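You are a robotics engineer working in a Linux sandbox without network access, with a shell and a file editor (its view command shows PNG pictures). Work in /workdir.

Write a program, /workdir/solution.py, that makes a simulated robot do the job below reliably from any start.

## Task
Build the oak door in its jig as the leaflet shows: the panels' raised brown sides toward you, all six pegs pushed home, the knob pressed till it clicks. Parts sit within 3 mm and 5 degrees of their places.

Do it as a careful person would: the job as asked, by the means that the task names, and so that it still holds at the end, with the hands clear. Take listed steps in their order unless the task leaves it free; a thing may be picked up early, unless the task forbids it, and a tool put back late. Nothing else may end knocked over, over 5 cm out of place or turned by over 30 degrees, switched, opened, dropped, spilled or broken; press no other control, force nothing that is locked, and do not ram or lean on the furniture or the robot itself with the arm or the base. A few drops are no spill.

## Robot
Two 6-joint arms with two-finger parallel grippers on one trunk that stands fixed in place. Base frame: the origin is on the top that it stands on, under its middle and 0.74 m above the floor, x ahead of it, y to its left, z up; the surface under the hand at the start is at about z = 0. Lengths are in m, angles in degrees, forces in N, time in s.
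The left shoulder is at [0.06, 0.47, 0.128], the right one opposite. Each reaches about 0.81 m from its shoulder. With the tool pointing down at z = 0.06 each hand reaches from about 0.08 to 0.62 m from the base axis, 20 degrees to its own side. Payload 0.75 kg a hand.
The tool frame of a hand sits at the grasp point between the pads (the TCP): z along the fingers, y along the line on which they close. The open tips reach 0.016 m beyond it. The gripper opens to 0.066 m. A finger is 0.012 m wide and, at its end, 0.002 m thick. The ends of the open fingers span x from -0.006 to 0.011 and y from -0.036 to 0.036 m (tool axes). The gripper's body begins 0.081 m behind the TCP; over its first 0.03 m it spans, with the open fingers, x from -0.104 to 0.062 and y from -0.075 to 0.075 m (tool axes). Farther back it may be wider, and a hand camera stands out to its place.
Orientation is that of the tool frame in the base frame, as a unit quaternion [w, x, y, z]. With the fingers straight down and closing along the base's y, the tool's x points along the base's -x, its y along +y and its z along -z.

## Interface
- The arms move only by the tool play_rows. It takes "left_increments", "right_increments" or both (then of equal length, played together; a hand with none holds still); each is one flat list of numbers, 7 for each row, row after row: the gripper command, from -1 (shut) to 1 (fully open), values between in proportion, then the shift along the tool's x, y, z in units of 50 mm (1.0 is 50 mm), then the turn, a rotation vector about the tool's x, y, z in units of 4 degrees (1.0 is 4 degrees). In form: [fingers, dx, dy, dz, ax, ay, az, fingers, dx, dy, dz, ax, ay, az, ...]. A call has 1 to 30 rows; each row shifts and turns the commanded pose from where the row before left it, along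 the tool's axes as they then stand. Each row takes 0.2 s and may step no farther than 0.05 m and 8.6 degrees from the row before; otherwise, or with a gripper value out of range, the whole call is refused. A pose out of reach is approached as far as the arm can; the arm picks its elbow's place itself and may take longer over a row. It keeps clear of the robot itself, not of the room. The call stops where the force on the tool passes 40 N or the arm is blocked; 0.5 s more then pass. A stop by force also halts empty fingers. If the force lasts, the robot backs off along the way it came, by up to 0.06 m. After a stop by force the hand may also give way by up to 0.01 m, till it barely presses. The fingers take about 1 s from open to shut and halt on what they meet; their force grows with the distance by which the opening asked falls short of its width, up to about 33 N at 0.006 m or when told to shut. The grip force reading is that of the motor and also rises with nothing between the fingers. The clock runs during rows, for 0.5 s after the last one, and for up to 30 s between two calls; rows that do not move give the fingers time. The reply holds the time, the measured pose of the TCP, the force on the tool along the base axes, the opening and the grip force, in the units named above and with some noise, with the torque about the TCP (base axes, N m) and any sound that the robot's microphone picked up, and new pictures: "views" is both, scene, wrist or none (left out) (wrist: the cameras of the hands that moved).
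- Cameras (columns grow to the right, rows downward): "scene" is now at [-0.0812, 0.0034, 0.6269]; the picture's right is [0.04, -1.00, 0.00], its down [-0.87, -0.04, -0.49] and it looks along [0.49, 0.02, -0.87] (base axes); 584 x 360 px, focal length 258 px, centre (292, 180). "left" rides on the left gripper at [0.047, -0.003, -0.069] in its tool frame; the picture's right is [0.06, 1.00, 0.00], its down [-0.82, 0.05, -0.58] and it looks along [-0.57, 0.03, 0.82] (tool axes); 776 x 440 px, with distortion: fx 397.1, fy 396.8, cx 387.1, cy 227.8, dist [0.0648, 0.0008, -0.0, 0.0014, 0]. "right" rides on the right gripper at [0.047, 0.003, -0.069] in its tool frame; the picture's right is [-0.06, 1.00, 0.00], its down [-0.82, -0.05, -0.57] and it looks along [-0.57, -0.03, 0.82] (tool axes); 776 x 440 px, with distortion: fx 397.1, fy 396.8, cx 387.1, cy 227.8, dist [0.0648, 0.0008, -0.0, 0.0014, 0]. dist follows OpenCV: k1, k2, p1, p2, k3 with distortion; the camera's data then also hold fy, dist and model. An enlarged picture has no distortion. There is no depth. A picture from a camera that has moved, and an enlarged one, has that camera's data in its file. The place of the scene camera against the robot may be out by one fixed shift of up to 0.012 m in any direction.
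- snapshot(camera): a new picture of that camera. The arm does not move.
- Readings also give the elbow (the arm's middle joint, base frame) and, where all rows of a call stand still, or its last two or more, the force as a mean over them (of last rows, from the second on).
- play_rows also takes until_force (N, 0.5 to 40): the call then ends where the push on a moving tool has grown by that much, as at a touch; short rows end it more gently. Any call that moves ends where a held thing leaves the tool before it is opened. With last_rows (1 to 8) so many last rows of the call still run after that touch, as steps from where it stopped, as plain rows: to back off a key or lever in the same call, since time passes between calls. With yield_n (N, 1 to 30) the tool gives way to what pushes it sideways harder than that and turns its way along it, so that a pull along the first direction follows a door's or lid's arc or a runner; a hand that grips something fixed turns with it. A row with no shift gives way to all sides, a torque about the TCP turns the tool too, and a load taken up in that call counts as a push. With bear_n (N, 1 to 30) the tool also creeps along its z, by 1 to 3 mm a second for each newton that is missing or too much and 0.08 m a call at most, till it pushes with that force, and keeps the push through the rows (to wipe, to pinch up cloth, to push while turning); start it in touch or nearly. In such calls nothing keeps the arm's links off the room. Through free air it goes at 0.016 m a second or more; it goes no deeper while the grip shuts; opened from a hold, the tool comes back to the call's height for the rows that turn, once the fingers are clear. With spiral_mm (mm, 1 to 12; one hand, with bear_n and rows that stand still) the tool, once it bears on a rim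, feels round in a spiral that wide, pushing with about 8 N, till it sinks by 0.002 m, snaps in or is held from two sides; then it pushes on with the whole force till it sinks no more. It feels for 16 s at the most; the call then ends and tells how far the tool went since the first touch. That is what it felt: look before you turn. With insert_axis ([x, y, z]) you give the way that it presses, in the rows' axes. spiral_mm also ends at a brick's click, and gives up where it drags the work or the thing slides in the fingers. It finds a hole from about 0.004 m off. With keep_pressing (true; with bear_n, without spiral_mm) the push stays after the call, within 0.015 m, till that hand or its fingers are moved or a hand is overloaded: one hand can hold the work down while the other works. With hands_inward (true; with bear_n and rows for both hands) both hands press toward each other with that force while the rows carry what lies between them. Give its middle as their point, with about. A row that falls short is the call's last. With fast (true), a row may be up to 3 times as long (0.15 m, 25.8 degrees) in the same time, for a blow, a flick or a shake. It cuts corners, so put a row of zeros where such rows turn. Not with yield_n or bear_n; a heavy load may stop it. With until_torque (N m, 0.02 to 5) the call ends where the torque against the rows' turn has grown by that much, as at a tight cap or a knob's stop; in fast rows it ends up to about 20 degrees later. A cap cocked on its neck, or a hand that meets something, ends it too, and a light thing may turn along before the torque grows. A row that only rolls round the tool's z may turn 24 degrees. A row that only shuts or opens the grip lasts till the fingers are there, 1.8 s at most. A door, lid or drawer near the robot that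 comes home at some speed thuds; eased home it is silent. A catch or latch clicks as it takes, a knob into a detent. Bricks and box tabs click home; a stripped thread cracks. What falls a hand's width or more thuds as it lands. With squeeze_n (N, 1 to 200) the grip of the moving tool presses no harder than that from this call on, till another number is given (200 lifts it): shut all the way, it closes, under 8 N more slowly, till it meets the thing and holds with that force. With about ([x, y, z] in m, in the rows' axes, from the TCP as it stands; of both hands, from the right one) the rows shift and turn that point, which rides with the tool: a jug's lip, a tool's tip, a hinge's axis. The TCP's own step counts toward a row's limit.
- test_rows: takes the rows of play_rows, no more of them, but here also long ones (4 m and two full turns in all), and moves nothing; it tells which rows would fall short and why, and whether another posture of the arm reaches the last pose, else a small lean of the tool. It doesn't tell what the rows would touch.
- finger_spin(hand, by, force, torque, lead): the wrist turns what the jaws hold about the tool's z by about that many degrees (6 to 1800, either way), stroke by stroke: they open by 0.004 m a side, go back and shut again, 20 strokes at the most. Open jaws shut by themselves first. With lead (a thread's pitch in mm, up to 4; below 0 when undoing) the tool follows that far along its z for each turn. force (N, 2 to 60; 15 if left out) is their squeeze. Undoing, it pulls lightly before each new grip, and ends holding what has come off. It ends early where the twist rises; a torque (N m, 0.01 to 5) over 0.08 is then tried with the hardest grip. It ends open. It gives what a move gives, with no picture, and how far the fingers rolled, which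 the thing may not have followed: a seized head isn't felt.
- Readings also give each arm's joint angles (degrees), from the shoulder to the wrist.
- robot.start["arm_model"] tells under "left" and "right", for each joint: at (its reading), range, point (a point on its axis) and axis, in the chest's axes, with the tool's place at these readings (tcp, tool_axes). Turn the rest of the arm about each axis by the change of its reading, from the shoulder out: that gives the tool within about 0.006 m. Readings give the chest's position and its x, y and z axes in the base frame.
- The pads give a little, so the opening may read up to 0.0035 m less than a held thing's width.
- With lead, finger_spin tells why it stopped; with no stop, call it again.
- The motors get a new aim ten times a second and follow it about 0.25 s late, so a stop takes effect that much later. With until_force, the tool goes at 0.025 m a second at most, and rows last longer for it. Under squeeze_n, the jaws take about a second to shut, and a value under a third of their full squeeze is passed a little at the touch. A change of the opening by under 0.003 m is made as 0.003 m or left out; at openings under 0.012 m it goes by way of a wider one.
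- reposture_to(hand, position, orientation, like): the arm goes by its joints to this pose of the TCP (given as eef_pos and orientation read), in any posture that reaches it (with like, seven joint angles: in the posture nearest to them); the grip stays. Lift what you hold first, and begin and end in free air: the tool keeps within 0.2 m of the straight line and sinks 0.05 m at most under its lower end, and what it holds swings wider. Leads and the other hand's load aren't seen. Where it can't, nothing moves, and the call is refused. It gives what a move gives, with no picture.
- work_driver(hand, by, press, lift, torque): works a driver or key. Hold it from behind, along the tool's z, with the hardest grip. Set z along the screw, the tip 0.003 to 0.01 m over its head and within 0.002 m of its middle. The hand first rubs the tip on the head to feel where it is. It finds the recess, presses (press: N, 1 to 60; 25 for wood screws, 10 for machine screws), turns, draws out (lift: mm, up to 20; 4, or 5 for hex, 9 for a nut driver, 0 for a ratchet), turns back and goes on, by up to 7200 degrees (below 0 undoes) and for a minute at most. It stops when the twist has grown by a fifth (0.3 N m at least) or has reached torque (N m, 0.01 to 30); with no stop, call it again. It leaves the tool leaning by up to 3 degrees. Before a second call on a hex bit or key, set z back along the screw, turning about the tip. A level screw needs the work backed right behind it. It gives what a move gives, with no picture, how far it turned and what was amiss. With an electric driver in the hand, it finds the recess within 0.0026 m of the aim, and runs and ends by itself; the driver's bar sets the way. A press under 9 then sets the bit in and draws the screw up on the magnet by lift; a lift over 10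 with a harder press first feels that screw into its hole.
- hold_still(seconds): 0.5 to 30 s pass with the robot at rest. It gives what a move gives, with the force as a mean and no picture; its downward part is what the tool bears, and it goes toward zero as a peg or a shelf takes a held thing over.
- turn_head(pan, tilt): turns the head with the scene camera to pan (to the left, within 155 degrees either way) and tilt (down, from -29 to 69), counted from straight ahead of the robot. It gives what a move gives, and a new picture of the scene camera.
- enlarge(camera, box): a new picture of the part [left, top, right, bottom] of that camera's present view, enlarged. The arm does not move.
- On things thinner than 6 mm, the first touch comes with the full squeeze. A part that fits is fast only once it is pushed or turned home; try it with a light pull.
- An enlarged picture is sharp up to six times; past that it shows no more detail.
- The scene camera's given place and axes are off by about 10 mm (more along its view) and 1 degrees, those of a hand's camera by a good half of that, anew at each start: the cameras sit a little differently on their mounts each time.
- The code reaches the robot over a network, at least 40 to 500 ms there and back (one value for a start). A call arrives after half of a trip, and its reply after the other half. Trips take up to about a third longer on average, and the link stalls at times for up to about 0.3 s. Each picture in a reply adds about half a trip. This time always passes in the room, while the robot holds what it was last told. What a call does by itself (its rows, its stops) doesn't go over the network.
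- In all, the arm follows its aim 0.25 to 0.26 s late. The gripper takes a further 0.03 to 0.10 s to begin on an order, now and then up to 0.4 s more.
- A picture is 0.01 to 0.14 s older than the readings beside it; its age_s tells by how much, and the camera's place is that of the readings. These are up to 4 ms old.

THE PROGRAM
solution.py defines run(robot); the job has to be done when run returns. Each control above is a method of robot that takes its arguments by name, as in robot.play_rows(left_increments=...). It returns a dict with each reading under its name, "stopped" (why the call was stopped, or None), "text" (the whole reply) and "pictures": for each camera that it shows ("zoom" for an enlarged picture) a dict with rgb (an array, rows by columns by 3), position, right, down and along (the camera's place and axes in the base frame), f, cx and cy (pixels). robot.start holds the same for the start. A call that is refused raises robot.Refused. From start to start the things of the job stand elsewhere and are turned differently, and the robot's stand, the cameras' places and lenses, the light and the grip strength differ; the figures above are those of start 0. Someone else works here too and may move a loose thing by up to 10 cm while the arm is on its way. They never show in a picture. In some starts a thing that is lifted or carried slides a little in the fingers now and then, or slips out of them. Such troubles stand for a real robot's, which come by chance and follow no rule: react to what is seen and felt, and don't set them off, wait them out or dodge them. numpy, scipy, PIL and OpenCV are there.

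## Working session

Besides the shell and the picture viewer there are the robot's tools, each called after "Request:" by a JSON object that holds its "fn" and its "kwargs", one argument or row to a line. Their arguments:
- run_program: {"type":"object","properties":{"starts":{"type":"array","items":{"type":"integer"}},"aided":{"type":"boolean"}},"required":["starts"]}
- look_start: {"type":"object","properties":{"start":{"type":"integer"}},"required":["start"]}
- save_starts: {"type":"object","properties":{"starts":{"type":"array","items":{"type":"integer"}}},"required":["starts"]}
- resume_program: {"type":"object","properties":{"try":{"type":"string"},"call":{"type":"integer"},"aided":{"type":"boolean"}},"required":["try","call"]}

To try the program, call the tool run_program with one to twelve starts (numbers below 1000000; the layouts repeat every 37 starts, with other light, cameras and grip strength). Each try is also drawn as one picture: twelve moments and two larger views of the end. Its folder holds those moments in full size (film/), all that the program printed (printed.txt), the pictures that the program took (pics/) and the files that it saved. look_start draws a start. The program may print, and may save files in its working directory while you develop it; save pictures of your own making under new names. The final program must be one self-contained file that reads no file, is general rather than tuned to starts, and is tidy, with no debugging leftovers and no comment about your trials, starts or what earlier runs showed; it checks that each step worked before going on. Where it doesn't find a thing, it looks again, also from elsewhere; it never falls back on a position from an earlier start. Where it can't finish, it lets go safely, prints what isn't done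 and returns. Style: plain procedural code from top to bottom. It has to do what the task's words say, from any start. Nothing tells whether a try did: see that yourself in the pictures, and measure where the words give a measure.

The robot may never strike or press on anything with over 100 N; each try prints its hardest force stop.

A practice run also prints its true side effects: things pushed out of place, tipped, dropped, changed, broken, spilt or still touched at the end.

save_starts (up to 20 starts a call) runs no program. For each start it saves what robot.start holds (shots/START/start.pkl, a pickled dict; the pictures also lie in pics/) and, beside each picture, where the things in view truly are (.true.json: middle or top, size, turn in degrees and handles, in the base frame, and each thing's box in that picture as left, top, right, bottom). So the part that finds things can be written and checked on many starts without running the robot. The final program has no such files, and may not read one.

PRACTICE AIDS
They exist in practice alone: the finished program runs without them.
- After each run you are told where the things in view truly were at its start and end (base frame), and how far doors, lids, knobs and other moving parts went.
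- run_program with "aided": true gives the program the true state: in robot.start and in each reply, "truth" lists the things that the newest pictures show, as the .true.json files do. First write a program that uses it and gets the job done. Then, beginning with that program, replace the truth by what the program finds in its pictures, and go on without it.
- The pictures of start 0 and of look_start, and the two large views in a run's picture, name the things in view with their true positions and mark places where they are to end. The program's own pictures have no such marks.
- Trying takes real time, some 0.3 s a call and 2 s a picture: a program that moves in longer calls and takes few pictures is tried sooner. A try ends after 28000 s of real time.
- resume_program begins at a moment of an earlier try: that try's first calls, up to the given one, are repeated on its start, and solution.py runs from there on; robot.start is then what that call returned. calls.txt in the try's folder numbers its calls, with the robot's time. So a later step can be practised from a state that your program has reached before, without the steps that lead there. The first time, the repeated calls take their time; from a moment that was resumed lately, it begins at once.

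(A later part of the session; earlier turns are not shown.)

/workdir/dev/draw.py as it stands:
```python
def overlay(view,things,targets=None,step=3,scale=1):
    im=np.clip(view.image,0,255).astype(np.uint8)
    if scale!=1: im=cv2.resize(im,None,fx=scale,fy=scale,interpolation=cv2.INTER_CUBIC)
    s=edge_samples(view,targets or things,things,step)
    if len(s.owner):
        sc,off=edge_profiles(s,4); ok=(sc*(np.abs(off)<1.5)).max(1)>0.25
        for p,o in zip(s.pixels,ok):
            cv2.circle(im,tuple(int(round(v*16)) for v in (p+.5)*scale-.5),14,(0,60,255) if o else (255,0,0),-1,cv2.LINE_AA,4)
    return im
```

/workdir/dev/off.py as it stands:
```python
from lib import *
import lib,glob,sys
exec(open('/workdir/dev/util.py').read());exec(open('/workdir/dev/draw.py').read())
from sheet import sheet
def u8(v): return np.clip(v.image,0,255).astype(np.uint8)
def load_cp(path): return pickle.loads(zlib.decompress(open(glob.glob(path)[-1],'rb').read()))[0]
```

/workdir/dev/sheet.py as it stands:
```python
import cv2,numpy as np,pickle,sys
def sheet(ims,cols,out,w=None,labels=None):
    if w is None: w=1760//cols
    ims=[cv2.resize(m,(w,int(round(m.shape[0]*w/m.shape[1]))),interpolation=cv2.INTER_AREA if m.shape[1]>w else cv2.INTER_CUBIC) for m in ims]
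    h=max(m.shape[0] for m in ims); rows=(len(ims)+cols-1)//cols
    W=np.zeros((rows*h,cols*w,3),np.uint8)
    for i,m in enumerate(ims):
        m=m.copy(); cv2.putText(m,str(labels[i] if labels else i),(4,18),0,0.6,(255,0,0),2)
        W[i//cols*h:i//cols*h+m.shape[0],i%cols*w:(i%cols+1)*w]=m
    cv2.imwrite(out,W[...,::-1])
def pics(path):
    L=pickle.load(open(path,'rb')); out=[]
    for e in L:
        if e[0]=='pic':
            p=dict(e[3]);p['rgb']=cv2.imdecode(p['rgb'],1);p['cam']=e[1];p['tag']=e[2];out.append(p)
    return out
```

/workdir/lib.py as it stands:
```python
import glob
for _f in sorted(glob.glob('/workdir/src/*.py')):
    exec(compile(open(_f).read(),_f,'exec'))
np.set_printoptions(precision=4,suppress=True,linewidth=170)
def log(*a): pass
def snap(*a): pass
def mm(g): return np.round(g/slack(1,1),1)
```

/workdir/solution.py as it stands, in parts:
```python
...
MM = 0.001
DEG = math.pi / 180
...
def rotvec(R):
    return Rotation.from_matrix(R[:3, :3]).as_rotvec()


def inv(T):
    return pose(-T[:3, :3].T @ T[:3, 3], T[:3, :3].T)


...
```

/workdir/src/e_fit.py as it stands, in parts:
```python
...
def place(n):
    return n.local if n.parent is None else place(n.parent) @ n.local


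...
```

Request:
{"fn": "run_program", "kwargs": {
  "starts": [24,14,16,18],
  "aided": true
}}

```text
start 24: the program ran to its end; ended at 1497 s after 680 calls; force stops 0; side effects: none; picture: runs/014_start24/film.png
truly, at the start (base frame, m): plain door stile middle [0.45, 0.17, 0.031], turned -90.0 degrees; knob stile middle [0.51, 0.17, 0.031], turned -90.0 degrees; end rail middle [0.194, -0.085, 0.01], turned 23.0 degrees; double-grooved rail middle [0.187, -0.257, 0.01], turned -29.0 degrees; end rail middle [0.487, -0.264, 0.01], turned 44.0 degrees; raised door panel middle [0.358, -0.35, 0.08], turned -90.0 degrees; raised door panel middle [0.433, -0.35, 0.08], turned -90.0 degrees; walnut peg middle [0.277, 0.248, 0.03], turned -90.0 degrees; walnut peg middle [0.277, 0.292, 0.03], turned -90.0 degrees; walnut peg middle [0.277, 0.338, 0.03], turned -90.0 degrees; walnut peg middle [0.277, 0.383, 0.03], turned -90.0 degrees; walnut peg middle [0.367, 0.247, 0.03], turned -90.0 degrees; walnut peg middle [0.367, 0.293, 0.03], turned -90.0 degrees; door knob middle [0.356, 0.383, 0.029], turned -90.0 degrees; door leaflet middle [0.68, -0.079, 0.133], turned -90.0 degrees
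truly, at the end (base frame, m): plain door stile middle [0.35, -0.021, 0.035], turned 90.0 degrees; knob stile middle [0.51, 0.17, 0.031], turned -90.0 degrees; end rail middle [0.456, 0.136, 0.046], turned -90.0 degrees; double-grooved rail middle [0.469, -0.064, 0.012], turned -101.0 degrees; end rail middle [0.35, -0.178, 0.12], turned 90.0 degrees; raised door panel middle [0.335, 0.055, 0.117], turned -90.0 degrees; raised door panel middle [0.433, -0.35, 0.08], turned -90.0 degrees; walnut peg middle [0.277, 0.248, 0.03], turned -90.0 degrees; walnut peg middle [0.277, 0.292, 0.03], turned -90.0 degrees; walnut peg middle [0.277, 0.338, 0.03], turned -90.0 degrees; walnut peg middle [0.277, 0.383, 0.03], turned -90.0 degrees; walnut peg middle [0.367, 0.247, 0.03], turned -90.0 degrees; walnut peg middle [0.367, 0.293, 0.03], turned -90.0 degrees; door knob middle [0.356, 0.383, 0.029], turned -90.0 degrees

start 14: the program ran to its end; ended at 593 s after 362 calls; force stops 0; side effects: door rail2 is still touched; picture: runs/014_start14/film.png
truly, at the start (base frame, m): plain door stile middle [0.45, 0.02, 0.031], turned -90.0 degrees; knob stile middle [0.51, 0.02, 0.031], turned -90.0 degrees; end rail middle [0.142, -0.144, 0.01], turned -124.0 degrees; double-grooved rail middle [0.483, -0.296, 0.01], turned 3.0 degrees; end rail middle [0.557, -0.547, 0.01], turned 45.0 degrees; raised door panel middle [0.358, -0.5, 0.08], turned -90.0 degrees; raised door panel middle [0.433, -0.5, 0.08], turned -90.0 degrees; walnut peg middle [0.277, 0.098, 0.03], turned -90.0 degrees; walnut peg middle [0.277, 0.143, 0.03], turned -90.0 degrees; walnut peg middle [0.277, 0.188, 0.03], turned -90.0 degrees; walnut peg middle [0.277, 0.233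, 0.03], turned -90.0 degrees; walnut peg middle [0.367, 0.098, 0.03], turned -90.0 degrees; walnut peg middle [0.367, 0.143, 0.03], turned -90.0 degrees; door knob middle [0.356, 0.233, 0.029], turned -90.0 degrees; door leaflet middle [0.662, -0.198, 0.133], turned -86.0 degrees
truly, at the end (base frame, m): plain door stile middle [0.35, -0.17, 0.035], turned -90.0 degrees; knob stile middle [0.51, 0.02, 0.031], turned -90.0 degrees; end rail middle [0.142, -0.144, 0.01], turned -124.0 degrees; double-grooved rail middle [0.349, -0.169, 0.165], turned -92.0 degrees; end rail middle [0.557, -0.547, 0.01], turned 45.0 degrees; raised door panel middle [0.358, -0.5, 0.08], turned -90.0 degrees; raised door panel middle [0.433, -0.5, 0.08], turned -90.0 degrees; walnut peg middle [0.277, 0.098, 0.03], turned -90.0 degrees; walnut peg middle [0.277, 0.143, 0.03], turned -90.0 degrees; walnut peg middle [0.277, 0.188, 0.03], turned -90.0 degrees; walnut peg middle [0.277, 0.233, 0.03], turned -90.0 degrees; walnut peg middle [0.367, 0.098, 0.03], turned -90.0 degrees; walnut peg middle [0.367, 0.143, 0.03], turned -90.0 degrees; door knob middle [0.356, 0.233, 0.029], turned -90.0 degrees; door leaflet middle [0.662, -0.198, 0.133], turned -86.0 degrees

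start 16: the program ran to its end; ended at 1770 s after 849 calls; force stops 0; side effects: none; picture: runs/014_start16/film.png
truly, at the start (base frame, m): plain door stile middle [0.45, 0.32, 0.031], turned -90.0 degrees; knob stile middle [0.51, 0.32, 0.031], turned -90.0 degrees; end rail middle [0.488, 0.013, 0.01], turned 42.0 degrees; double-grooved rail middle [0.135, -0.198, 0.01], turned 163.0 degrees; end rail middle [0.131, 0.181, 0.01], turned -163.0 degrees; raised door panel middle [0.358, -0.2, 0.08], turned -90.0 degrees; raised door panel middle [0.433, -0.2, 0.08], turned -90.0 degrees; walnut peg middle [0.277, 0.398, 0.03], turned -90.0 degrees; walnut peg middle [0.277, 0.442, 0.03], turned -90.0 degrees; walnut peg middle [0.277, 0.488, 0.03], turned -90.0 degrees; walnut peg middle [0.277, 0.533, 0.03], turned -90.0 degrees; walnut peg middle [0.367, 0.397, 0.03], turned -90.0 degrees; walnut peg middle [0.367, 0.443, 0.03], turned -90.0 degrees; door knob middle [0.356, 0.533, 0.029], turned -90.0 degrees
truly, at the end (base frame, m): plain door stile middle [0.35, 0.129, 0.035], turned 90.0 degrees; knob stile middle [0.35, 0.129, 0.205], turned -90.0 degrees; end rail middle [0.35, 0.287, 0.12], turned -90.0 degrees; double-grooved rail middle [0.35, 0.13, 0.12], turned 90.0 degrees; end rail middle [0.35, -0.028, 0.12], turned 90.0 degrees; raised door panel middle [0.348, 0.208, 0.119], turned -90.0 degrees; raised door panel middle [0.348, 0.051, 0.119], turned -90.0 degrees; walnut peg middle [0.343, 0.286, 0.199], turned -92.0 degrees; walnut peg middle [0.277, 0.442, 0.03], turned -90.0 degrees; walnut peg middle [0.277, 0.488, 0.03], turned -90.0 degrees; walnut peg middle [0.277, 0.533, 0.03], turned -90.0 degrees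; walnut peg middle [0.367, 0.397, 0.03], turned -90.0 degrees; walnut peg middle [0.367, 0.443, 0.03], turned -90.0 degrees; door knob middle [0.356, 0.533, 0.029], turned -90.0 degrees

start 18: the program ran to its end; ended at 2203 s after 849 calls; force stops 3, the hardest at 52 N; side effects: none; picture: runs/014_start18/film.png
truly, at the start (base frame, m): plain door stile middle [0.4, 0.17, 0.031], turned -90.0 degrees; knob stile middle [0.46, 0.17, 0.031], turned -90.0 degrees; end rail middle [0.454, -0.207, 0.01], turned -171.0 degrees; double-grooved rail middle [0.07, -0.267, 0.01], turned 14.0 degrees; end rail middle [0.433, -0.436, 0.01], turned 136.0 degrees; raised door panel middle [0.308, -0.35, 0.08], turned -90.0 degrees; raised door panel middle [0.383, -0.35, 0.08], turned -90.0 degrees; walnut peg middle [0.227, 0.248, 0.03], turned -90.0 degrees; walnut peg middle [0.227, 0.292, 0.03], turned -90.0 degrees; walnut peg middle [0.227, 0.338, 0.03], turned -90.0 degrees; walnut peg middle [0.227, 0.383, 0.03], turned -90.0 degrees; walnut peg middle [0.317, 0.247, 0.03], turned -90.0 degrees; walnut peg middle [0.317, 0.293, 0.03], turned -90.0 degrees; door knob middle [0.306, 0.383, 0.029], turned -90.0 degrees; door leaflet middle [0.616, -0.084, 0.133], turned -87.0 degrees
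truly, at the end (base frame, m): plain door stile middle [0.3, -0.021, 0.035], turned 90.0 degrees; knob stile middle [0.299, -0.02, 0.205], turned -90.0 degrees; end rail middle [0.299, -0.178, 0.12], turned 90.0 degrees; double-grooved rail middle [0.299, -0.021, 0.12], turned 90.0 degrees; end rail middle [0.299, 0.137, 0.12], turned -90.0 degrees; raised door panel middle [0.298, 0.058, 0.119], turned -90.0 degrees; raised door panel middle [0.298, -0.099, 0.119], turned -90.0 degrees; walnut peg middle [0.293, -0.02, 0.04], turned -91.0 degrees; walnut peg middle [0.292, 0.137, 0.199], turned -89.0 degrees; walnut peg middle [0.292, -0.02, 0.199], turned -95.0 degrees; walnut peg middle [0.227, 0.383, 0.03], turned -90.0 degrees; walnut peg middle [0.317, 0.247, 0.03], turned -90.0 degrees; walnut peg middle [0.317, 0.293, 0.03], turned -90.0 degrees; door knob middle [0.306, 0.383, 0.029], turned -90.0 degrees
```

```bash
cd /workdir && for s in 24 14 16 18; do echo == $s; wc -l runs/014_start$s/log.txt; grep -E "PLAN|SETBACK|STOP|HEARD|Error|no way" runs/014_start$s/log.txt | cut -c1-150; done
```

```text
== 24
552 runs/014_start24/log.txt
63/195 PLAN plain stile left jig False 3.25 grip 0 [0 0 5] tool z [-0 -0.34 -0.94]
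113/282 PLAN rail 1 right mortise False 3.78 grip 1 [0 0 15] tool z [0.97 -0 -0.26]
151/354 PLAN rail 2 right mortise False 3.82 grip 1 [0 0 0] tool z [0.87 -0 -0.5]
189/430 PLAN rail 3 left mortise False 4.21 grip 1 [0 0 45] tool z [0.87 -0 -0.5]
241/523 PLAN panel 1 right bay False 2.13 grip 0 [-1.5 -27 35] tool z [0 0.53 -0.85]
344/686 SETBACK the panel 1 won't go home
345/687 PLAN panel 1 right bay True 1.55 grip 0 [-1.5 -27 35] tool z [0.05 0.66 -0.75]
346/692    HEARD heard: thud, thud
479/888 SETBACK the panel 1 won't go home
480/890 PLAN panel 1 left bay True 0.86 grip 0 [-1.5 0 35] tool z [-0 -0.52 -0.85]
600/1073 SETBACK the panel 1 is not home
679/1491 SETBACK the panel 1 is nowhere to be seen
== 14
277 runs/014_start14/log.txt
56/148 PLAN plain stile right jig False 3.25 grip 0 [0 0 5] tool z [-0.02 0.5 -0.87]
149/274 SETBACK the plain stile won't go home
150/275 PLAN plain stile right jig False 3.59 grip 0 [0 0 5] tool z [0.01 -0.35 -0.94]
184/322 PLAN rail 1 right mortise False 4.27 grip 1 [0 0 -45] tool z [0.87 0.03 -0.5]
193/337    STOP stopped in row 9 (right hand): the held thing left the tool; the commanded pose is now the measured one
194/338 SETBACK the right arm was stopped: stopped in row 9 (right hand): the held thing left the tool; the commanded pose is now the measured one
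208/368 PLAN rail 1 right mortise False 4.2 grip 1 [0 0 -45] tool z [0.87 0.03 -0.5]
220/389    STOP stopped in row 12 (right hand): the held thing left the tool; the commanded pose is now the measured one
221/390 SETBACK the right arm was stopped: stopped in row 12 (right hand): the held thing left the tool; the commanded pose is now the measured one
235/420 PLAN rail 1 right mortise False 4.2 grip 1 [0 0 -45] tool z [0.87 0.03 -0.5]
247/441    STOP stopped in row 8 (right hand): the held thing left the tool; the commanded pose is now the measured one
248/441 SETBACK the right arm was stopped: stopped in row 8 (right hand): the held thing left the tool; the commanded pose is now the measured one
262/472 PLAN rail 1 right mortise False 4.35 grip 1 [0 0 -45] tool z [0.87 0.03 -0.5]
362/593 SETBACK the rail 1 won't go home
== 16
661 runs/014_start16/log.txt
53/156 PLAN rail 3 left table False 3.04 grip 1 [0 0 0] tool z [-0.39 -0.31 -0.87]
77/205 PLAN plain stile left jig False 3.25 grip 0 [0 0 5] tool z [0 -0.5 -0.87]
120/274 PLAN rail 1 left mortise False 3.77 grip 1 [0 0 15] tool z [0.71 0 -0.71]
159/336 PLAN rail 2 left mortise False 4.08 grip 1 [0 0 0] tool z [1 0 -0]
252/444 SETBACK the rail 2 won't go home
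253/445 PLAN rail 2 left mortise False 4.53 grip 1 [0 0 0] tool z [1 0 -0.01]
290/493 PLAN rail 3 left mortise False 4.16 grip 1 [0 0 45] tool z [0.87 0 -0.5]
333/563 PLAN panel 1 right bay True 0.98 grip 0 [-1.5 0 35] tool z [-0 0.98 -0.17]
398/674 PLAN panel 2 right bay False 2.45 grip 0 [-1.5 -14 35] tool z [-0 0.53 -0.85]
494/791 SETBACK the panel 2 won't go home
495/792 PLAN panel 2 right bay False 3.54 grip 0 [-1.5 -14 35] tool z [0.02 0.55 -0.83]
589/909 PLAN knob stile left top False -0.14 grip 0 [0 45 5] tool z [0 -0.5 -0.87]
622/962 PLAN peg 1 left hole False 2.65 grip 1 [-10 0 0] tool z [0.29 0 -0.96]
659/1034 PLAN peg 2 left hole False 2.35 grip 1 [-10 0 0] tool z [0.29 0 -0.96]
670/1057 SETBACK the peg 2 is not between the fingers
747/1374 SETBACK the peg 2 is nowhere to be seen
775/1460 PLAN peg 2 left hole False 2.37 grip 1 [-10 0 0] tool z [1 0 -0.02]
778/1470 SETBACK the peg 2 is not where it was
848/1763 SETBACK the peg 2 is nowhere to be seen
== 18
669 runs/014_start18/log.txt
57/171 PLAN plain stile left jig False 3.25 grip 0 [0 0 5] tool z [-0 -0.34 -0.94]
97/245 PLAN rail 1 right mortise False 4.26 grip 1 [0 0 -45] tool z [0.87 -0.01 -0.5]
135/319 PLAN rail 2 right mortise False 4.05 grip 1 [0 0 0] tool z [1 -0.01 0]
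175/396 PLAN rail 3 right table False 2.79 grip 1 [0 0 0] tool z [0.46 0.19 -0.87]
199/455 PLAN rail 3 left mortise False 4.25 grip 1 [0 0 45] tool z [0.87 -0.01 -0.5]
239/528 PLAN panel 1 right bay False 3.1 grip 0 [-1.5 0 35] tool z [0 0.53 -0.85]
339/690 PLAN panel 2 right bay False 3.25 grip 0 [-1.5 0 35] tool z [0 0.53 -0.85]
442/851 PLAN knob stile left top False 3.24 grip 0 [0 0 5] tool z [-0 -0.5 -0.87]
477/913 PLAN peg 1 left hole False 3.2 grip 1 [-10 0 0] tool z [0.84 -0.01 -0.54]
516/1008 PLAN peg 2 left hole False 2.99 grip 1 [-10 0 0] tool z [0.29 -0 -0.96]
553/1085 PLAN peg 3 left hole False 2.78 grip 1 [-10 0 0] tool z [0.29 -0.25 -0.92]
592/1166 PLAN peg 4 left hole False 2.37 grip 1 [-10 0 0] tool z [0.66 -0.01 -0.75]
604/1195 SETBACK the peg 4 is not between the fingers
688/1567 SETBACK the peg 4 is nowhere to be seen
745/1779    STOP stopped in row 3 (left hand): the force on the tool passed its limit at 40 N (the readings are from after the stop); the commanded po
746/1780    STOP stopped (left hand): the arm was blocked (hand on the robot's body); the commanded pose is now the measured one
768/1904 SETBACK the peg 4 is nowhere to be seen
810/2032    STOP stopped in row 4 (left hand): the force on the tool passed its limit at 52 N (the readings are from after the stop); the commanded po
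811/2034    STOP stopped (left hand): the force on the tool passed its limit at 46 N (the readings are from after the stop); the commanded pose is now
848/2198 SETBACK the peg 4 is nowhere to be seen
```

View /workdir/runs/014_start18/film.png

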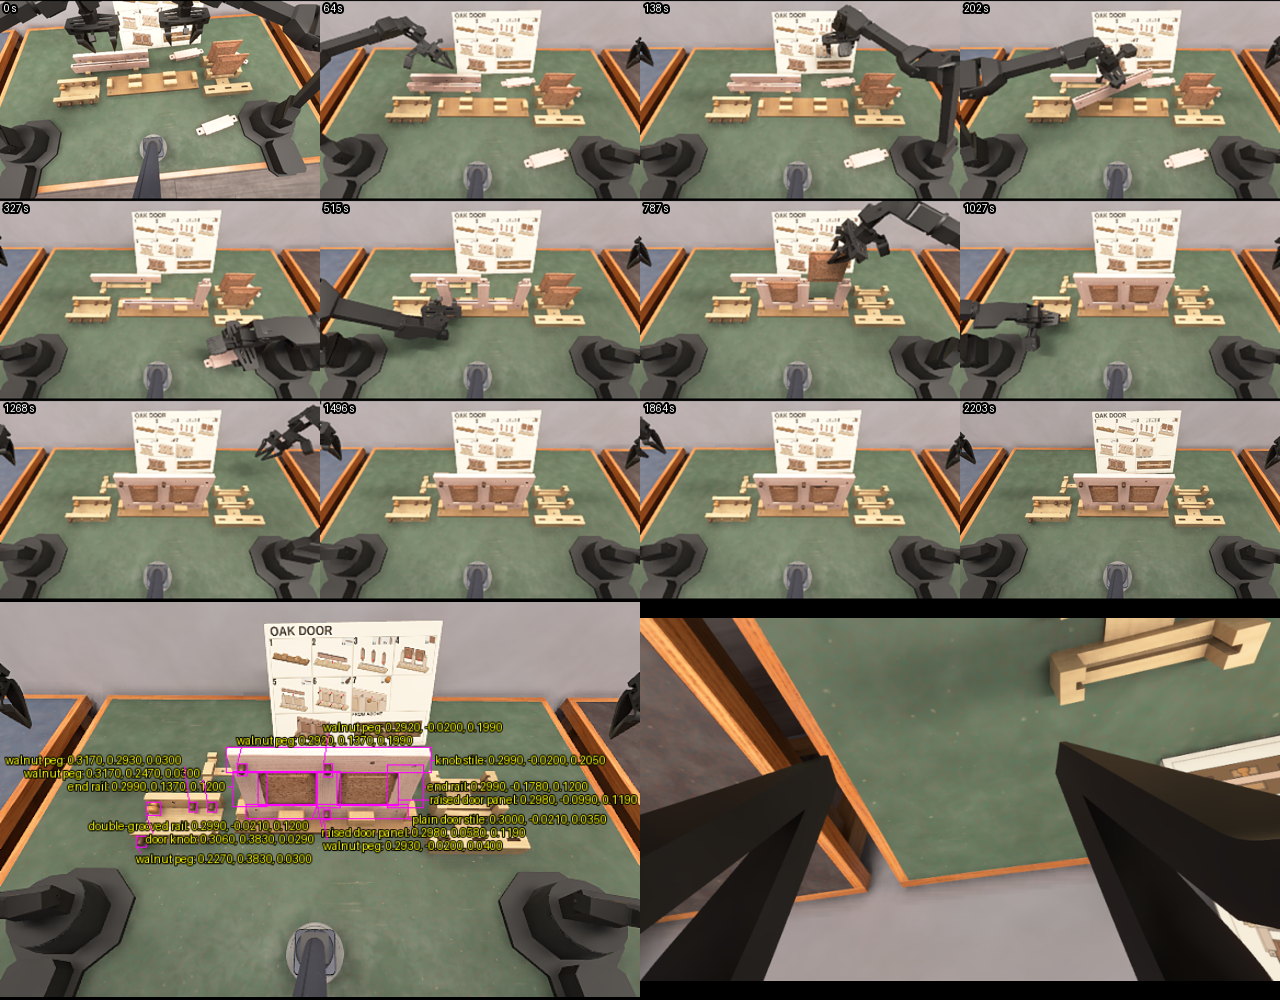

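```bash
cd /workdir && awk -F/ '$1>=239 && $1<=340' runs/014_start18/log.txt | grep -v "wrist" | sed 's/ sd .*//' | cut -c1-120
```

```text
239/528 PLAN panel 1 right bay False 3.1 grip 0 [-1.5 0 35] tool z [0 0.53 -0.85]
241/533   fit panel 1 0.95 207 [-1.4 -0.6 0.5 -0.8 1.2 0.3]
243/536   fit panel 1 0.89 265 [-0.4 0.1 -0 0.1 0.3 -0]
246/540   fit panel 1 0.88 329 [-0.1 0 0 0.3 0 0]
246/540   at grip [-0.5 0.2 -0.4 0.6 0.1 -0.1]
248/544   shut 13.7
251/548   fit panel 1 0.83 364 [0.8 -0.5 1.3 0.1 0.8 0.4]
255/562   fit panel 1 0.8 377 [-1.6 -0.3 -0.5 0.3 -0.8 0.1]
258/566   fit panel 1 0.84 378 [-0 0.1 -0.4 0.2 -0.5 0]
261/572  lined up [0.2 0.5 1.4 -0.1 0.3 0.2]
262/574  sink 132.83 [1.8 0.8 132.8 0.1 -0.1 -0.1] F [5.5 7.9 9.9]
263/577  sink 132.66 [0.5 0.4 132.7 0.5 -0.6 0.1] F [1.1 1.5 2.8]
265/577   fit panel 1 0.81 381 [-0.1 -0.2 -0.4 0.4 -0.6 0.2]
265/577  stopped 133.11 [0.6 0.15 -0.15]
268/580   fit panel 1 0.84 380 [-0.1 -0 0.2 0 -0.1 0]
271/586  lined up [2 0 -2 -0.1 -0.3 -0.4]
272/588  sink 132.53 [0.2 0.8 132.5 0.4 -0.2 0.1] F [3.2 5.8 6.5]
274/588   fit panel 1 0.79 386 [-0.3 -0 -0.4 0.1 -0.6 0]
274/588  stopped 132.99 [0.37 0.76 -0.2]
277/591   fit panel 1 0.82 387 [0.1 0.1 -0.2 -0 -0 -0]
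280/597  lined up [-0 0.4 0 -0.2 -0.2 0.3]
281/599  sink 133.71 [-0.8 -0 133.7 0.2 -0 0] F [-2.2 -2.6 -3.6]
282/601  sink 132.63 [0.4 -0.2 132.6 0.3 -0 -0.2] F [-3.2 -5.2 -4.7]
284/601   fit panel 1 0.77 396 [-0 -0.2 0 0.1 -0.8 0.1]
284/601  stopped 133.15 [1.73 -0.22 -0.52]
287/604   fit panel 1 0.82 402 [-0.4 -0.1 -0.2 0.1 -0.1 0.1]
290/610  lined up [-0.2 0.8 0.3 0.1 0.2 0.2]
291/612  sink 132.74 [0.1 0.5 132.7 0.2 0 0.1] F [3.2 5.1 4.6]
292/614  sink 132.72 [-0.8 0.5 132.7 0.5 -0.4 0.1] F [-3.2 -3.5 -3]
294/614   fit panel 1 0.78 402 [0.2 0.1 -0.3 -0 -0.5 -0]
294/614  stopped 133.29 [-2.04 0.69 -0.07]
297/617   fit panel 1 0.8 403 [0 -0.1 -0.1 0 -0 0]
299/622  lined up [0.3 0 -0.4 0.1 -0.1 -0.3]
300/624  sink 132.59 [-0.6 0.2 132.6 0.2 -0.1 0.2] F [-3.1 -3.9 -4]
301/625  sink 132.34 [0.7 0.7 132.3 0.3 -0.2 -0.3] F [3 4.3 5.1]
303/625   fit panel 1 0.76 402 [-0.2 -0.2 -0.2 0.1 -0.7 0.1]
303/625  stopped 132.87 [0.47 0.74 -0.24]
306/628   fit panel 1 0.77 403 [0.1 0.1 -0.1 0.1 -0.1 0.1]
309/634  lined up [-0.1 0.5 0.6 -0.1 -0.1 0.2]
310/636  sink 133.3 [0.8 -0.9 133.3 0 -0.1 -0.2] F [-2.4 -5.4 -5.1]
311/638  sink 132.81 [0 -0.5 132.8 0.3 -0.3 0.1] F [1.8 2.9 3.8]
313/638   fit panel 1 0.82 396 [-0.6 -0 -0.2 0.1 -0.5 0]
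313/638  stopped 132.96 [3.12 -0.78 -0.21]
316/641   fit panel 1 0.79 400 [0.3 0.2 0.1 0 -0.2 -0]
319/647  lined up [0.4 -0.2 -3.8 -0.4 0.1 0.4]
320/650  sink 123.03 [0.4 0.9 123 -0.4 0.3 0.3] F [0.9 2 -0.8]
321/652  sink 114.19 [-0.4 1.4 114.2 -0.6 0.4 0.1] F [3 5.2 1.9]
322/655  sink 92.24 [0 2.1 92.2 -0.8 0.7 0.2] F [0.9 3.1 -2.8]
323/659  sink 75.6 [-0.2 1.1 75.6 -0.3 0.5 -0.1] F [1.9 1.9 -1.2]
324/662  sink 58.85 [-0.2 1.3 58.9 -0.3 0.4 0] F [1.2 0.6 -3.2]
325/664  sink 43.41 [-0.6 0.4 43.4 -0.3 0.5 -0.1] F [1.9 3.3 -1.4]
326/666  sink 29.83 [-0.4 0.4 29.8 -0.1 0.3 -0.2] F [0.5 -0.4 -2.1]
327/669  sink 19.7 [-0.8 0.7 19.7 0.1 0.2 -0.2] F [-0.5 -0.1 -1.7]
328/671  sink 8.62 [-0.3 0.1 8.6 0.1 0.2 0.1] F [-0.1 -0.9 -1.7]
329/673  sink 1.54 [-0.6 0.9 1.5 0.5 -0.2 0.1] F [0.8 0.8 1.9]
330/674  sink 1.47 [-0.6 0.8 1.5 0.4 0 -0] F [-1.4 -0.7 -0.6]
330/674  stopped 1.47 [-3.61 0.86 -0.47]
333/676   fit panel 1 0.74 315 [-2.4 0 -0.8 -0.3 0.6 -0.3]
333/676  seated 0.74 [-2.4 0 -0.8 -0.3 0.6 -0.3]
337/681   fit panel 1 0.71 262 [-1.4 0.6 -1 -1.1 1 -0.3]
337/681  seated 0.71 [-1.4 0.6 -1 -1.1 1 -0.3]
339/690 PLAN panel 2 right bay False 3.25 grip 0 [-1.5 0 35] tool z [0 0.53 -0.85]
```

```bash
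cd /workdir && ./py dev/snaps.py runs/014_start18 264 265 312 313 317 318 2>&1 | tail -3; cat dev/snaps.py; ls runs/014_start18 | head -20; ls runs/014_start18/pics | sed -n '1,5p'
```

```text
    ims=[cv2.imread(fs[np.abs(ns-int(a)).argmin()]) for a in sys.argv[2:]]
                       ~~~~~~~~~~~~~~~~~~~~~~~~^^
ValueError: attempt to get argmin of an empty sequence
import sys,glob,cv2,numpy as np
d=sys.argv[1];fs=sorted(glob.glob(f'/workdir/runs/{d}/snap*.jpg'));ns=np.array([int(f[-8:-4]) for f in fs])
ims=[cv2.imread(fs[np.abs(ns-int(a)).argmin()]) for a in sys.argv[2:]]
c=2 if len(ims)<=4 else 3;w=776 if c==2 else 520
ims=[cv2.resize(i,(w,w*440//776),interpolation=cv2.INTER_AREA) for i in ims];ims+=[ims[0]*0]*(-len(ims)%c)
cv2.imwrite('/workdir/v/a.png',np.vstack([np.hstack(ims[i:i+c]) for i in range(0,len(ims),c)]))
calls.txt
cp_end_849.bin
cp_knobstile_475.bin
cp_panel1_337.bin
cp_panel2_441.bin
cp_peg1_514.bin
cp_peg2_551.bin
cp_peg3_590.bin
cp_plainstile_95.bin
cp_rail1_133.bin
cp_rail2_173.bin
cp_rail3_237.bin
cp_start_56.bin
film
film.png
log.txt
moves.pkl
pics
printed.txt
snap0064.jpg
000_left.json
000_left.png
000_right.json
000_right.png
000_scene.json
```

```bash
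cd /workdir && ./py dev/snaps.py 014_start18 264 265 312 313 
```

```text
(no output)
```

View /workdir/v/a.png

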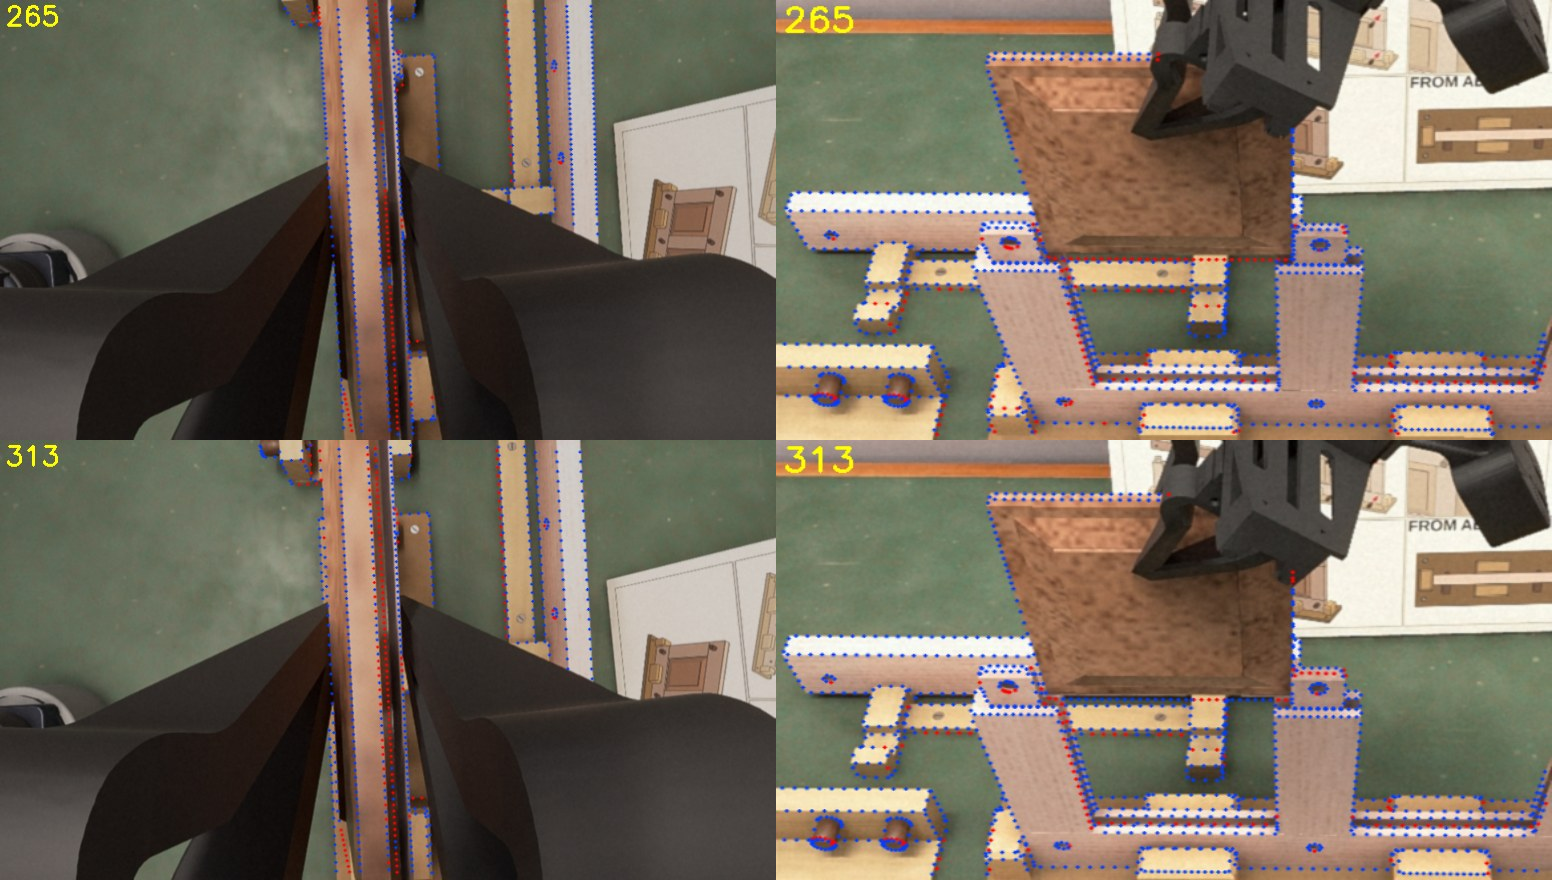

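```bash
cd /workdir && cat > dev/rel.py <<'E'
from off import *
import sys
for g in sys.argv[1:]:
    cell=load_cp(g)
    if isinstance(cell,tuple): cell=cell[0]
    J=place(cell.jig);print(g,'jig',np.round(J[:3,3]/MM,1),np.round(rotvec(J)/DEG,2))
    for p in cell.parts:
        if p.done:
            T=inv(J)@place(p);R=T[:3,:3]@np.round(T[:3,:3]).T
            print('  ',p.name,np.round(T[:3,3]/MM,1),np.round(rotvec(R)/DEG,1))
E
./py dev/rel.py 'runs/014_start18/cp_peg3*' 'runs/014_start16/cp_peg1*' 'runs/014_start24/cp_rail3*'; cat src/e_fit.py
```

```text
runs/014_start18/cp_peg3* jig [302.5 -12.9   0. ] [-0.   -0.   -0.47]
   plain stile [ 0.1 -0.3 34.9] [0.  0.5 0. ]
   knob stile [  0.2   0.5 204.2] [-0.1  0.3  0. ]
   panel 1 [ -1.3  79.  118.9] [-1.1  1.  -0.3]
   panel 2 [ -0.9 -79.3 118.8] [-0.6  0.9  0. ]
   peg 1 [-10.4  -0.6  39.1] [-0.  -0.2  0.4]
   peg 2 [ -9.5 156.7 197.9] [ 0.  -0.8  0.5]
   peg 3 [ -9.4   0.3 199.2] [-15.   -0.1  -0.8]
   rail 1 [   0.2 -156.6  119.8] [ 0.2 -0.4 -0.2]
   rail 2 [  0.1   0.3 118.8] [-0.1  0.  -0.1]
   rail 3 [  0.2 158.4 118.9] [-0.1 -0.2 -0.1]
runs/014_start16/cp_peg1* jig [343.4 113.9  -0. ] [-0.    0.    0.05]
   plain stile [ 0.3 -0.3 35. ] [-0.   0.  -0.1]
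   knob stile [  0.4  -0.4 204.3] [-0.1 -0.6 -0.1]
   panel 1 [ -1.4  77.6 118.5] [0.  0.8 0.1]
   panel 2 [ -1.2 -78.9 118.5] [-0.4  0.9  0.2]
   peg 1 [ -9.2 156.4 197.6] [ 0.  -0.9  0.3]
   rail 1 [ -0.  -1. 119.] [-0.1 -0.  -0.2]
   rail 2 [   0.6 -158.2  118.5] [-0.  -0.1 -0.2]
   rail 3 [  0.5 156.8 119. ] [-0.1 -0.1  0.1]
runs/014_start24/cp_rail3* jig [353.6 -24.4   0. ] [-0.   -0.   -0.13]
   plain stile [ 0.1  0.3 35.2] [ 0.  -0.1 -0. ]
   rail 1 [  0.5   0.1 119.2] [-0.  0.  0.]
   rail 2 [   0.4 -157.1  119.1] [ 0.  -0.   0.1]
   rail 3 [  0.3 156.8 119.3] [-0.2 -0.1  0.1]

# ---------------------------------------------------------------- fitting shapes to pictures
# A node is a pose that may ride on another node. A thing is a node with a shape; a view is a picture on a node.

def node(local, parent=None, **more):
    return Record(local=np.array(local), parent=parent, **more)


def thing(name, its_shape, local, parent=None):
    return node(local, parent, name=name, shape=its_shape)


def place(n):
    return n.local if n.parent is None else place(n.parent) @ n.local


def put(n, T):
    n.local = np.array(T) if n.parent is None else inv(place(n.parent)) @ T


def attach(n, parent):
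    T = place(n)
    n.parent = parent
    put(n, T)


def rides_on(n, other):
    return n is not None and (n is other or rides_on(n.parent, other))


def camera_pose(picture):
    return frame(picture["position"], picture["down"], picture["along"])


def view_of(picture, camera, blockers=()):
    """blockers: the robot's parts as they stood for this picture."""
    image = cv2.GaussianBlur(np.asarray(picture["rgb"], np.float32), (0, 0), 0.6)
    return Record(image=image, camera=camera, f=picture["f"], centre=np.array([picture["cx"], picture["cy"]]) - 0.5,
                  size=np.array(image.shape[1::-1]), blockers=list(blockers))


def project(view, points):
    """Pixels and depths."""
    p = apply(inv(place(view.camera)), points)
    return view.centre + view.f * p[..., :2] / np.maximum(p[..., 2:], 1e-4), p[..., 2]


def in_picture(view, pixels, depth, margin=2):
    return (depth > 0.015) & np.all((pixels >= margin) & (pixels <= view.size - 1 - margin), axis=-1)


def rays_through(view, pixels):
    return unit(np.column_stack([(pixels - view.centre) / view.f, np.ones(len(pixels))])) @ place(view.camera)[:3, :3].T


def cast(origin, rays, things):
    """What each ray meets first: its range, material, surface normal and the index of the thing (-1: the table)."""
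    reach = np.where(rays[:, 2] < -1e-3, -origin[2] / np.minimum(rays[:, 2], -1e-3), 9.0)
    material, normal, owner = np.full(len(rays), TABLE), np.tile(EZ, (len(rays), 1)), np.full(len(rays), -1)
    for index, t in enumerate(things):
        T = place(t)
        o, d = (origin - T[:3, 3]) @ T[:3, :3], rays @ T[:3, :3]
        with np.errstate(divide="ignore", invalid="ignore"):
            a, b = (t.shape.low - o) / d, (t.shape.high - o) / d
            near = np.flatnonzero(np.maximum(np.minimum(a, b).max(1), 0) <= np.minimum(np.maximum(a, b).min(1), reach))
        if not len(near):
            continue
        d = d[near]
        for s in t.shape.solids:
            facing, room = d @ s.normals.T, s.offsets - s.normals @ o
            ranges = room / np.where(np.abs(facing) < 1e-12, 1e-12, facing)
            entering = np.where(facing <= -1e-12, ranges, -np.inf)
            enter, leave = entering.max(1), np.where(facing > -1e-12, ranges, np.inf).min(1)
            hit = (enter < leave) & (enter > 0.012) & (enter < reach[near])
            if hit.any():
                k = near[hit]
                reach[k], material[k], owner[k] = enter[hit], s.material, index
                normal[k] = s.normals[entering[hit].argmax(1)] @ T[:3, :3].T
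    return reach, material, normal, owner


def opponent(log_rgb):
    """Brightness and two colour differences, the latter weighed up since shadows leave them alone."""
    r, g, b = np.moveaxis(log_rgb, -1, 0)
    return np.stack([(r + g + b) / 3, 2.0 * (r - g), 1.5 * (g - b)], axis=-1)


def expected_colour(material, normal):
    return opponent(COLOUR[material] + np.log(0.68 + 0.32 * normal[:, 2:] * np.where(normal[:, 2:] > 0, 1, 0.5)))


def edge_samples(view, targets, things, step):
    """Points on the targets' edges that should show in the view, with the change of colour expected across each."""
    eye = place(view.camera)[:3, 3]
    found = []
    for t in targets:
        T, s = place(t), t.shape
        own_eye = (eye - T[:3, 3]) @ T[:3, :3]
        sight = own_eye - s.points
        first, second = (sight * s.first).sum(1) > 0, (sight * s.second).sum(1) > 0
        smooth = (s.first * s.second).sum(1) > 0.87
        keep = np.where(s.is_hole, (unit(sight) * s.first).sum(1) > 0.3, np.where(smooth, first != second, first | second))
        k = np.flatnonzero(keep)
        points = apply(T, s.points[k])
        pixels, depth = project(view, points)
        along = (project(view, points + s.tangents[k] @ T[:3, :3].T * 1e-4)[0] - pixels) / 1e-4
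        keep = in_picture(view, pixels, depth, 4) & (np.linalg.norm(along, axis=1) * s.spacing[k] >= step)
        k, points, pixels, along = k[keep], points[keep], pixels[keep], unit(along[keep])
        across = np.column_stack([-along[:, 1], along[:, 0]])
        inward = ((project(view, points + s.second[k] @ T[:3, :3].T * 1e-4)[0] - pixels) * across).sum(1) > 0
        found.append((np.full(len(k), next(i for i, u in enumerate(things) if u is t)), k, points, pixels, across,
                      np.where(s.is_hole[k], np.where(inward, 1, -1), 0),
                      s.is_hole[k] & ((unit(sight[k]) * s.second[k]).sum(1) > 0.25)))
    owner, index, points, pixels, across, hole, lip = (np.concatenate(column) for column in zip(*found))
    rays = rays_through(view, np.vstack([pixels, pixels - 1.3 * across, pixels + 1.3 * across]))
    reach, material, normal, met = (a.reshape((3, len(points)) + a.shape[1:])
                                    for a in cast(eye, rays, things + view.blockers))
    material[1][hole < 0] = material[2][hole > 0] = HOLE
    change = expected_colour(material[2], normal[2]) - expected_colour(material[1], normal[1])
    differs = (material[1] != material[2]) | ((normal[1] * normal[2]).sum(1) < 0.87)
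    stepped = np.abs(((rays.reshape(3, -1, 3)[2] * reach[2][:, None] - rays.reshape(3, -1, 3)[1] * reach[1][:, None])
                      * normal[1]).sum(1)) > 3 * MM
    own = (met[1] == owner) | (met[2] == owner)
    behind_robot = ((material[1] == BLACK) & (met[1] != owner) & (reach[1] < reach[0] - 3 * MM)) | \
                   ((material[2] == BLACK) & (met[2] != owner) & (reach[2] < reach[0] - 3 * MM))
    keep = (reach[0] > np.linalg.norm(points - eye, axis=1) - 0.4 * MM) & (differs | stepped) & own & ~behind_robot
    return Record(view=view, owner=owner[keep], index=index[keep], points=points[keep], pixels=pixels[keep],
                  across=across[keep], change=change[keep], faint=(~differs | lip | (norm_rows(change) < 0.1))[keep])


def norm_rows(a):
    return np.linalg.norm(a, axis=-1)


def edge_profiles(samples, reach):
    """How well the picture shows the expected edge at each whole pixel across it, and that edge's finer offset."""
    steps = np.arange(-reach - 3, reach + 4)
    along = samples.across[:, ::-1] * (1, -1)
    line = samples.pixels[:, None] + steps[None, :, None] * samples.across[:, None]
    colours = sum(cv2.remap(samples.view.image, (line + k * along[:, None]).astype(np.float32), None, cv2.INTER_LINEAR,
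                            borderMode=cv2.BORDER_REPLICATE) for k in (-1.5, 0, 1.5)) / 3
    features = opponent(np.log(colours + 14))
    change = (features[:, 4:] + features[:, 3:-1] - features[:, 1:-3] - features[:, :-4]) / 2
    size = norm_rows(change)
    likeness = (change * unit(samples.change)[:, None]).sum(2) / (size + 1e-6)
    likeness = np.where(samples.faint[:, None], 0.6 * np.abs(change[..., 0]) / (size + 1e-6), np.clip(1.5 * likeness, 0, 1))
    slope = norm_rows(colours[:, 3:-1] - colours[:, 1:-3])
    before, here, after = slope[:, :-2], slope[:, 1:-1], slope[:, 2:]
    peak = (here >= before) & (here > after)
    score = peak * (likeness * np.clip((size - 0.035) / (size + 0.07) * 1.3, 0, 1))[:, 1:-1]
    return score, steps[3:-3] + np.where(peak, 0.5 * (after - before) / np.maximum(2 * here - before - after, 1e-6), 0)


def edge_rates(samples, things, free):
    """Pixels that each sample moves across its edge for each unit of each free node's six own-axis motions."""
    C = place(samples.view.camera)
    p = apply(inv(C), samples.points)
    pull = np.column_stack([samples.across, -(samples.across * p[:, :2]).sum(1) / p[:, 2]]) * (samples.view.f / p[:, 2:])
    pull = pull @ C[:3, :3].T
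    rates = np.zeros((len(p), 6 * len(free)))
    for i, (n, _) in enumerate(free):
        sign = np.array([rides_on(t, n) for t in things], float)[samples.owner] - rides_on(samples.view.camera, n)
        T = place(n)
        own = pull @ T[:3, :3] * sign[:, None]
        rates[:, 6 * i:6 * i + 6] = np.hstack([own, np.cross(apply(inv(T), samples.points), own)])
    return rates


def best_guess(score, rates, prior, reach):
    """The motion (in spreads of the prior) that lays most samples on edges, by an annealed random search."""
    random = np.random.default_rng(0)
    leverage = ((rates @ np.linalg.inv(np.eye(len(prior)) + rates.T @ rates / 4)) * rates).sum(1)
    chance = np.minimum(leverage, 12 * leverage.mean()) + 0.25 * leverage.mean()
    pick = random.choice(len(score), 450, p=chance / chance.sum())
    gain = min(1.0, len(score) / 60)
    score, rates = score[pick], rates[pick].astype(np.float32)
    base = (np.arange(len(score)) * score.shape[1])[None]
    guesses = np.vstack([np.zeros(len(prior)), random.normal(size=(1400, len(prior))) * 1.2 - prior])
    for blur, kept in ((reach / 5, 150), (reach / 8, 80), (reach / 13, 40), (1.6, 15), (1.2, 1)):
        blur = max(blur, 1.2)
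        offsets = np.arange(score.shape[1])
        kernel = np.exp(-0.5 * ((offsets[:, None] - offsets) / blur) ** 2).astype(np.float32)
        soft = (score.astype(np.float32) ** 3 @ kernel ** 3) ** (1 / 3)
        soft = soft - soft.mean(1, keepdims=True)
        soft[:, [0, -1]] = 0
        at = np.clip(np.rint(guesses.astype(np.float32) @ rates.T).astype(np.int32) + reach, 0, 2 * reach)
        merit = gain * soft.ravel()[base + at].mean(1) - 0.004 * ((guesses + prior) ** 2).sum(1)
        guesses = guesses[np.argsort(-merit)[:kept]]
        if kept > 1:
            shake = np.linalg.cholesky(np.linalg.inv(4 * np.eye(len(prior)) + rates.T @ rates / len(rates) / (0.5 * blur) ** 2))
            children = np.repeat(guesses, 900 // kept, 0)
            guesses = np.vstack([guesses, children + random.normal(size=children.shape) @ shake.T])
    return guesses[0]


def settle_on_edges(score, offset, rates, prior, guess):
    """Robust least squares from the guess on. Gives the motion, its covariance and each sample's support."""
    for width in (2.0, 1.5, 1.1, 0.9, 0.8, 0.8):
        miss = offset - (rates @ guess)[:, None]
        pull = score * np.exp(-0.5 * (miss / width) ** 2)
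        best = pull.argmax(1)
        rows = np.arange(len(best))
        weight = pull[rows, best]
        information = np.eye(len(prior)) + rates.T @ (rates * weight[:, None]) / 4
        guess = np.linalg.solve(information, rates.T @ (weight * offset[rows, best]) / 4 - prior)
    support = (score * (np.abs(offset - (rates @ guess)[:, None]) < 1.5)).max(1) > 0.25
    return guess, np.linalg.inv(information), support


def fit(views, targets, things, free, reaches=(24, 6), step=7, search=True):
    """Move the free nodes until the targets' edges lie on the pictures' edges.

    free: pairs of a node and how far it may be off (three shifts and three turns in its own axes).
    Gives the share of each target's samples that found an edge, their number, and the free nodes' uncertainty."""
    spreads = np.concatenate([np.maximum(s, 1e-7) for _, s in free]) if free else np.zeros(0)
    moved = np.zeros(len(spreads))
    result = Record(share={t.name: 0.0 for t in targets}, count={t.name: 0 for t in targets}, overall=0.0, total=0,
                    covariance=np.diag(spreads ** 2), moved=moved.reshape(-1, 6))
    for reach in reaches:
        batches = [b for b in (edge_samples(v, targets, things, step) for v in views) if len(b.owner)]
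        if not batches:
            return result
        score, offset = (np.vstack(a) for a in zip(*[edge_profiles(b, reach) for b in batches]))
        rates = np.vstack([edge_rates(b, things, free) for b in batches]) * spreads
        owner = np.concatenate([b.owner for b in batches])
        moving = np.abs(rates).sum(1) > 1e-3
        guess = np.zeros(len(spreads))
        if search and reach > 6 and moving.any():
            guess = best_guess(score[moving], rates[moving], moved, reach)
        guess, covariance, support = settle_on_edges(score, offset, rates, moved, guess)
        moved = moved + guess
        for (n, _), motion in zip(free, (guess * spreads).reshape(-1, 6)):
            n.local = n.local @ pose(motion[:3], rot(motion[3:]))
    for i, t in enumerate(things):
        if t.name in result.count and (owner == i).any():
            result.share[t.name], result.count[t.name] = float(support[owner == i].mean()), int((owner == i).sum())
    result.overall, result.total = float(support.mean()), len(support)
    result.covariance = covariance * np.outer(spreads, spreads)
    result.moved = moved.reshape(-1, 6)
    return result


def slack(shift_mm, turn_deg):
    """How far a node may be off, from one or three values each."""
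    return np.r_[np.broadcast_to(shift_mm, 3) * MM, np.broadcast_to(turn_deg, 3) * DEG]
```

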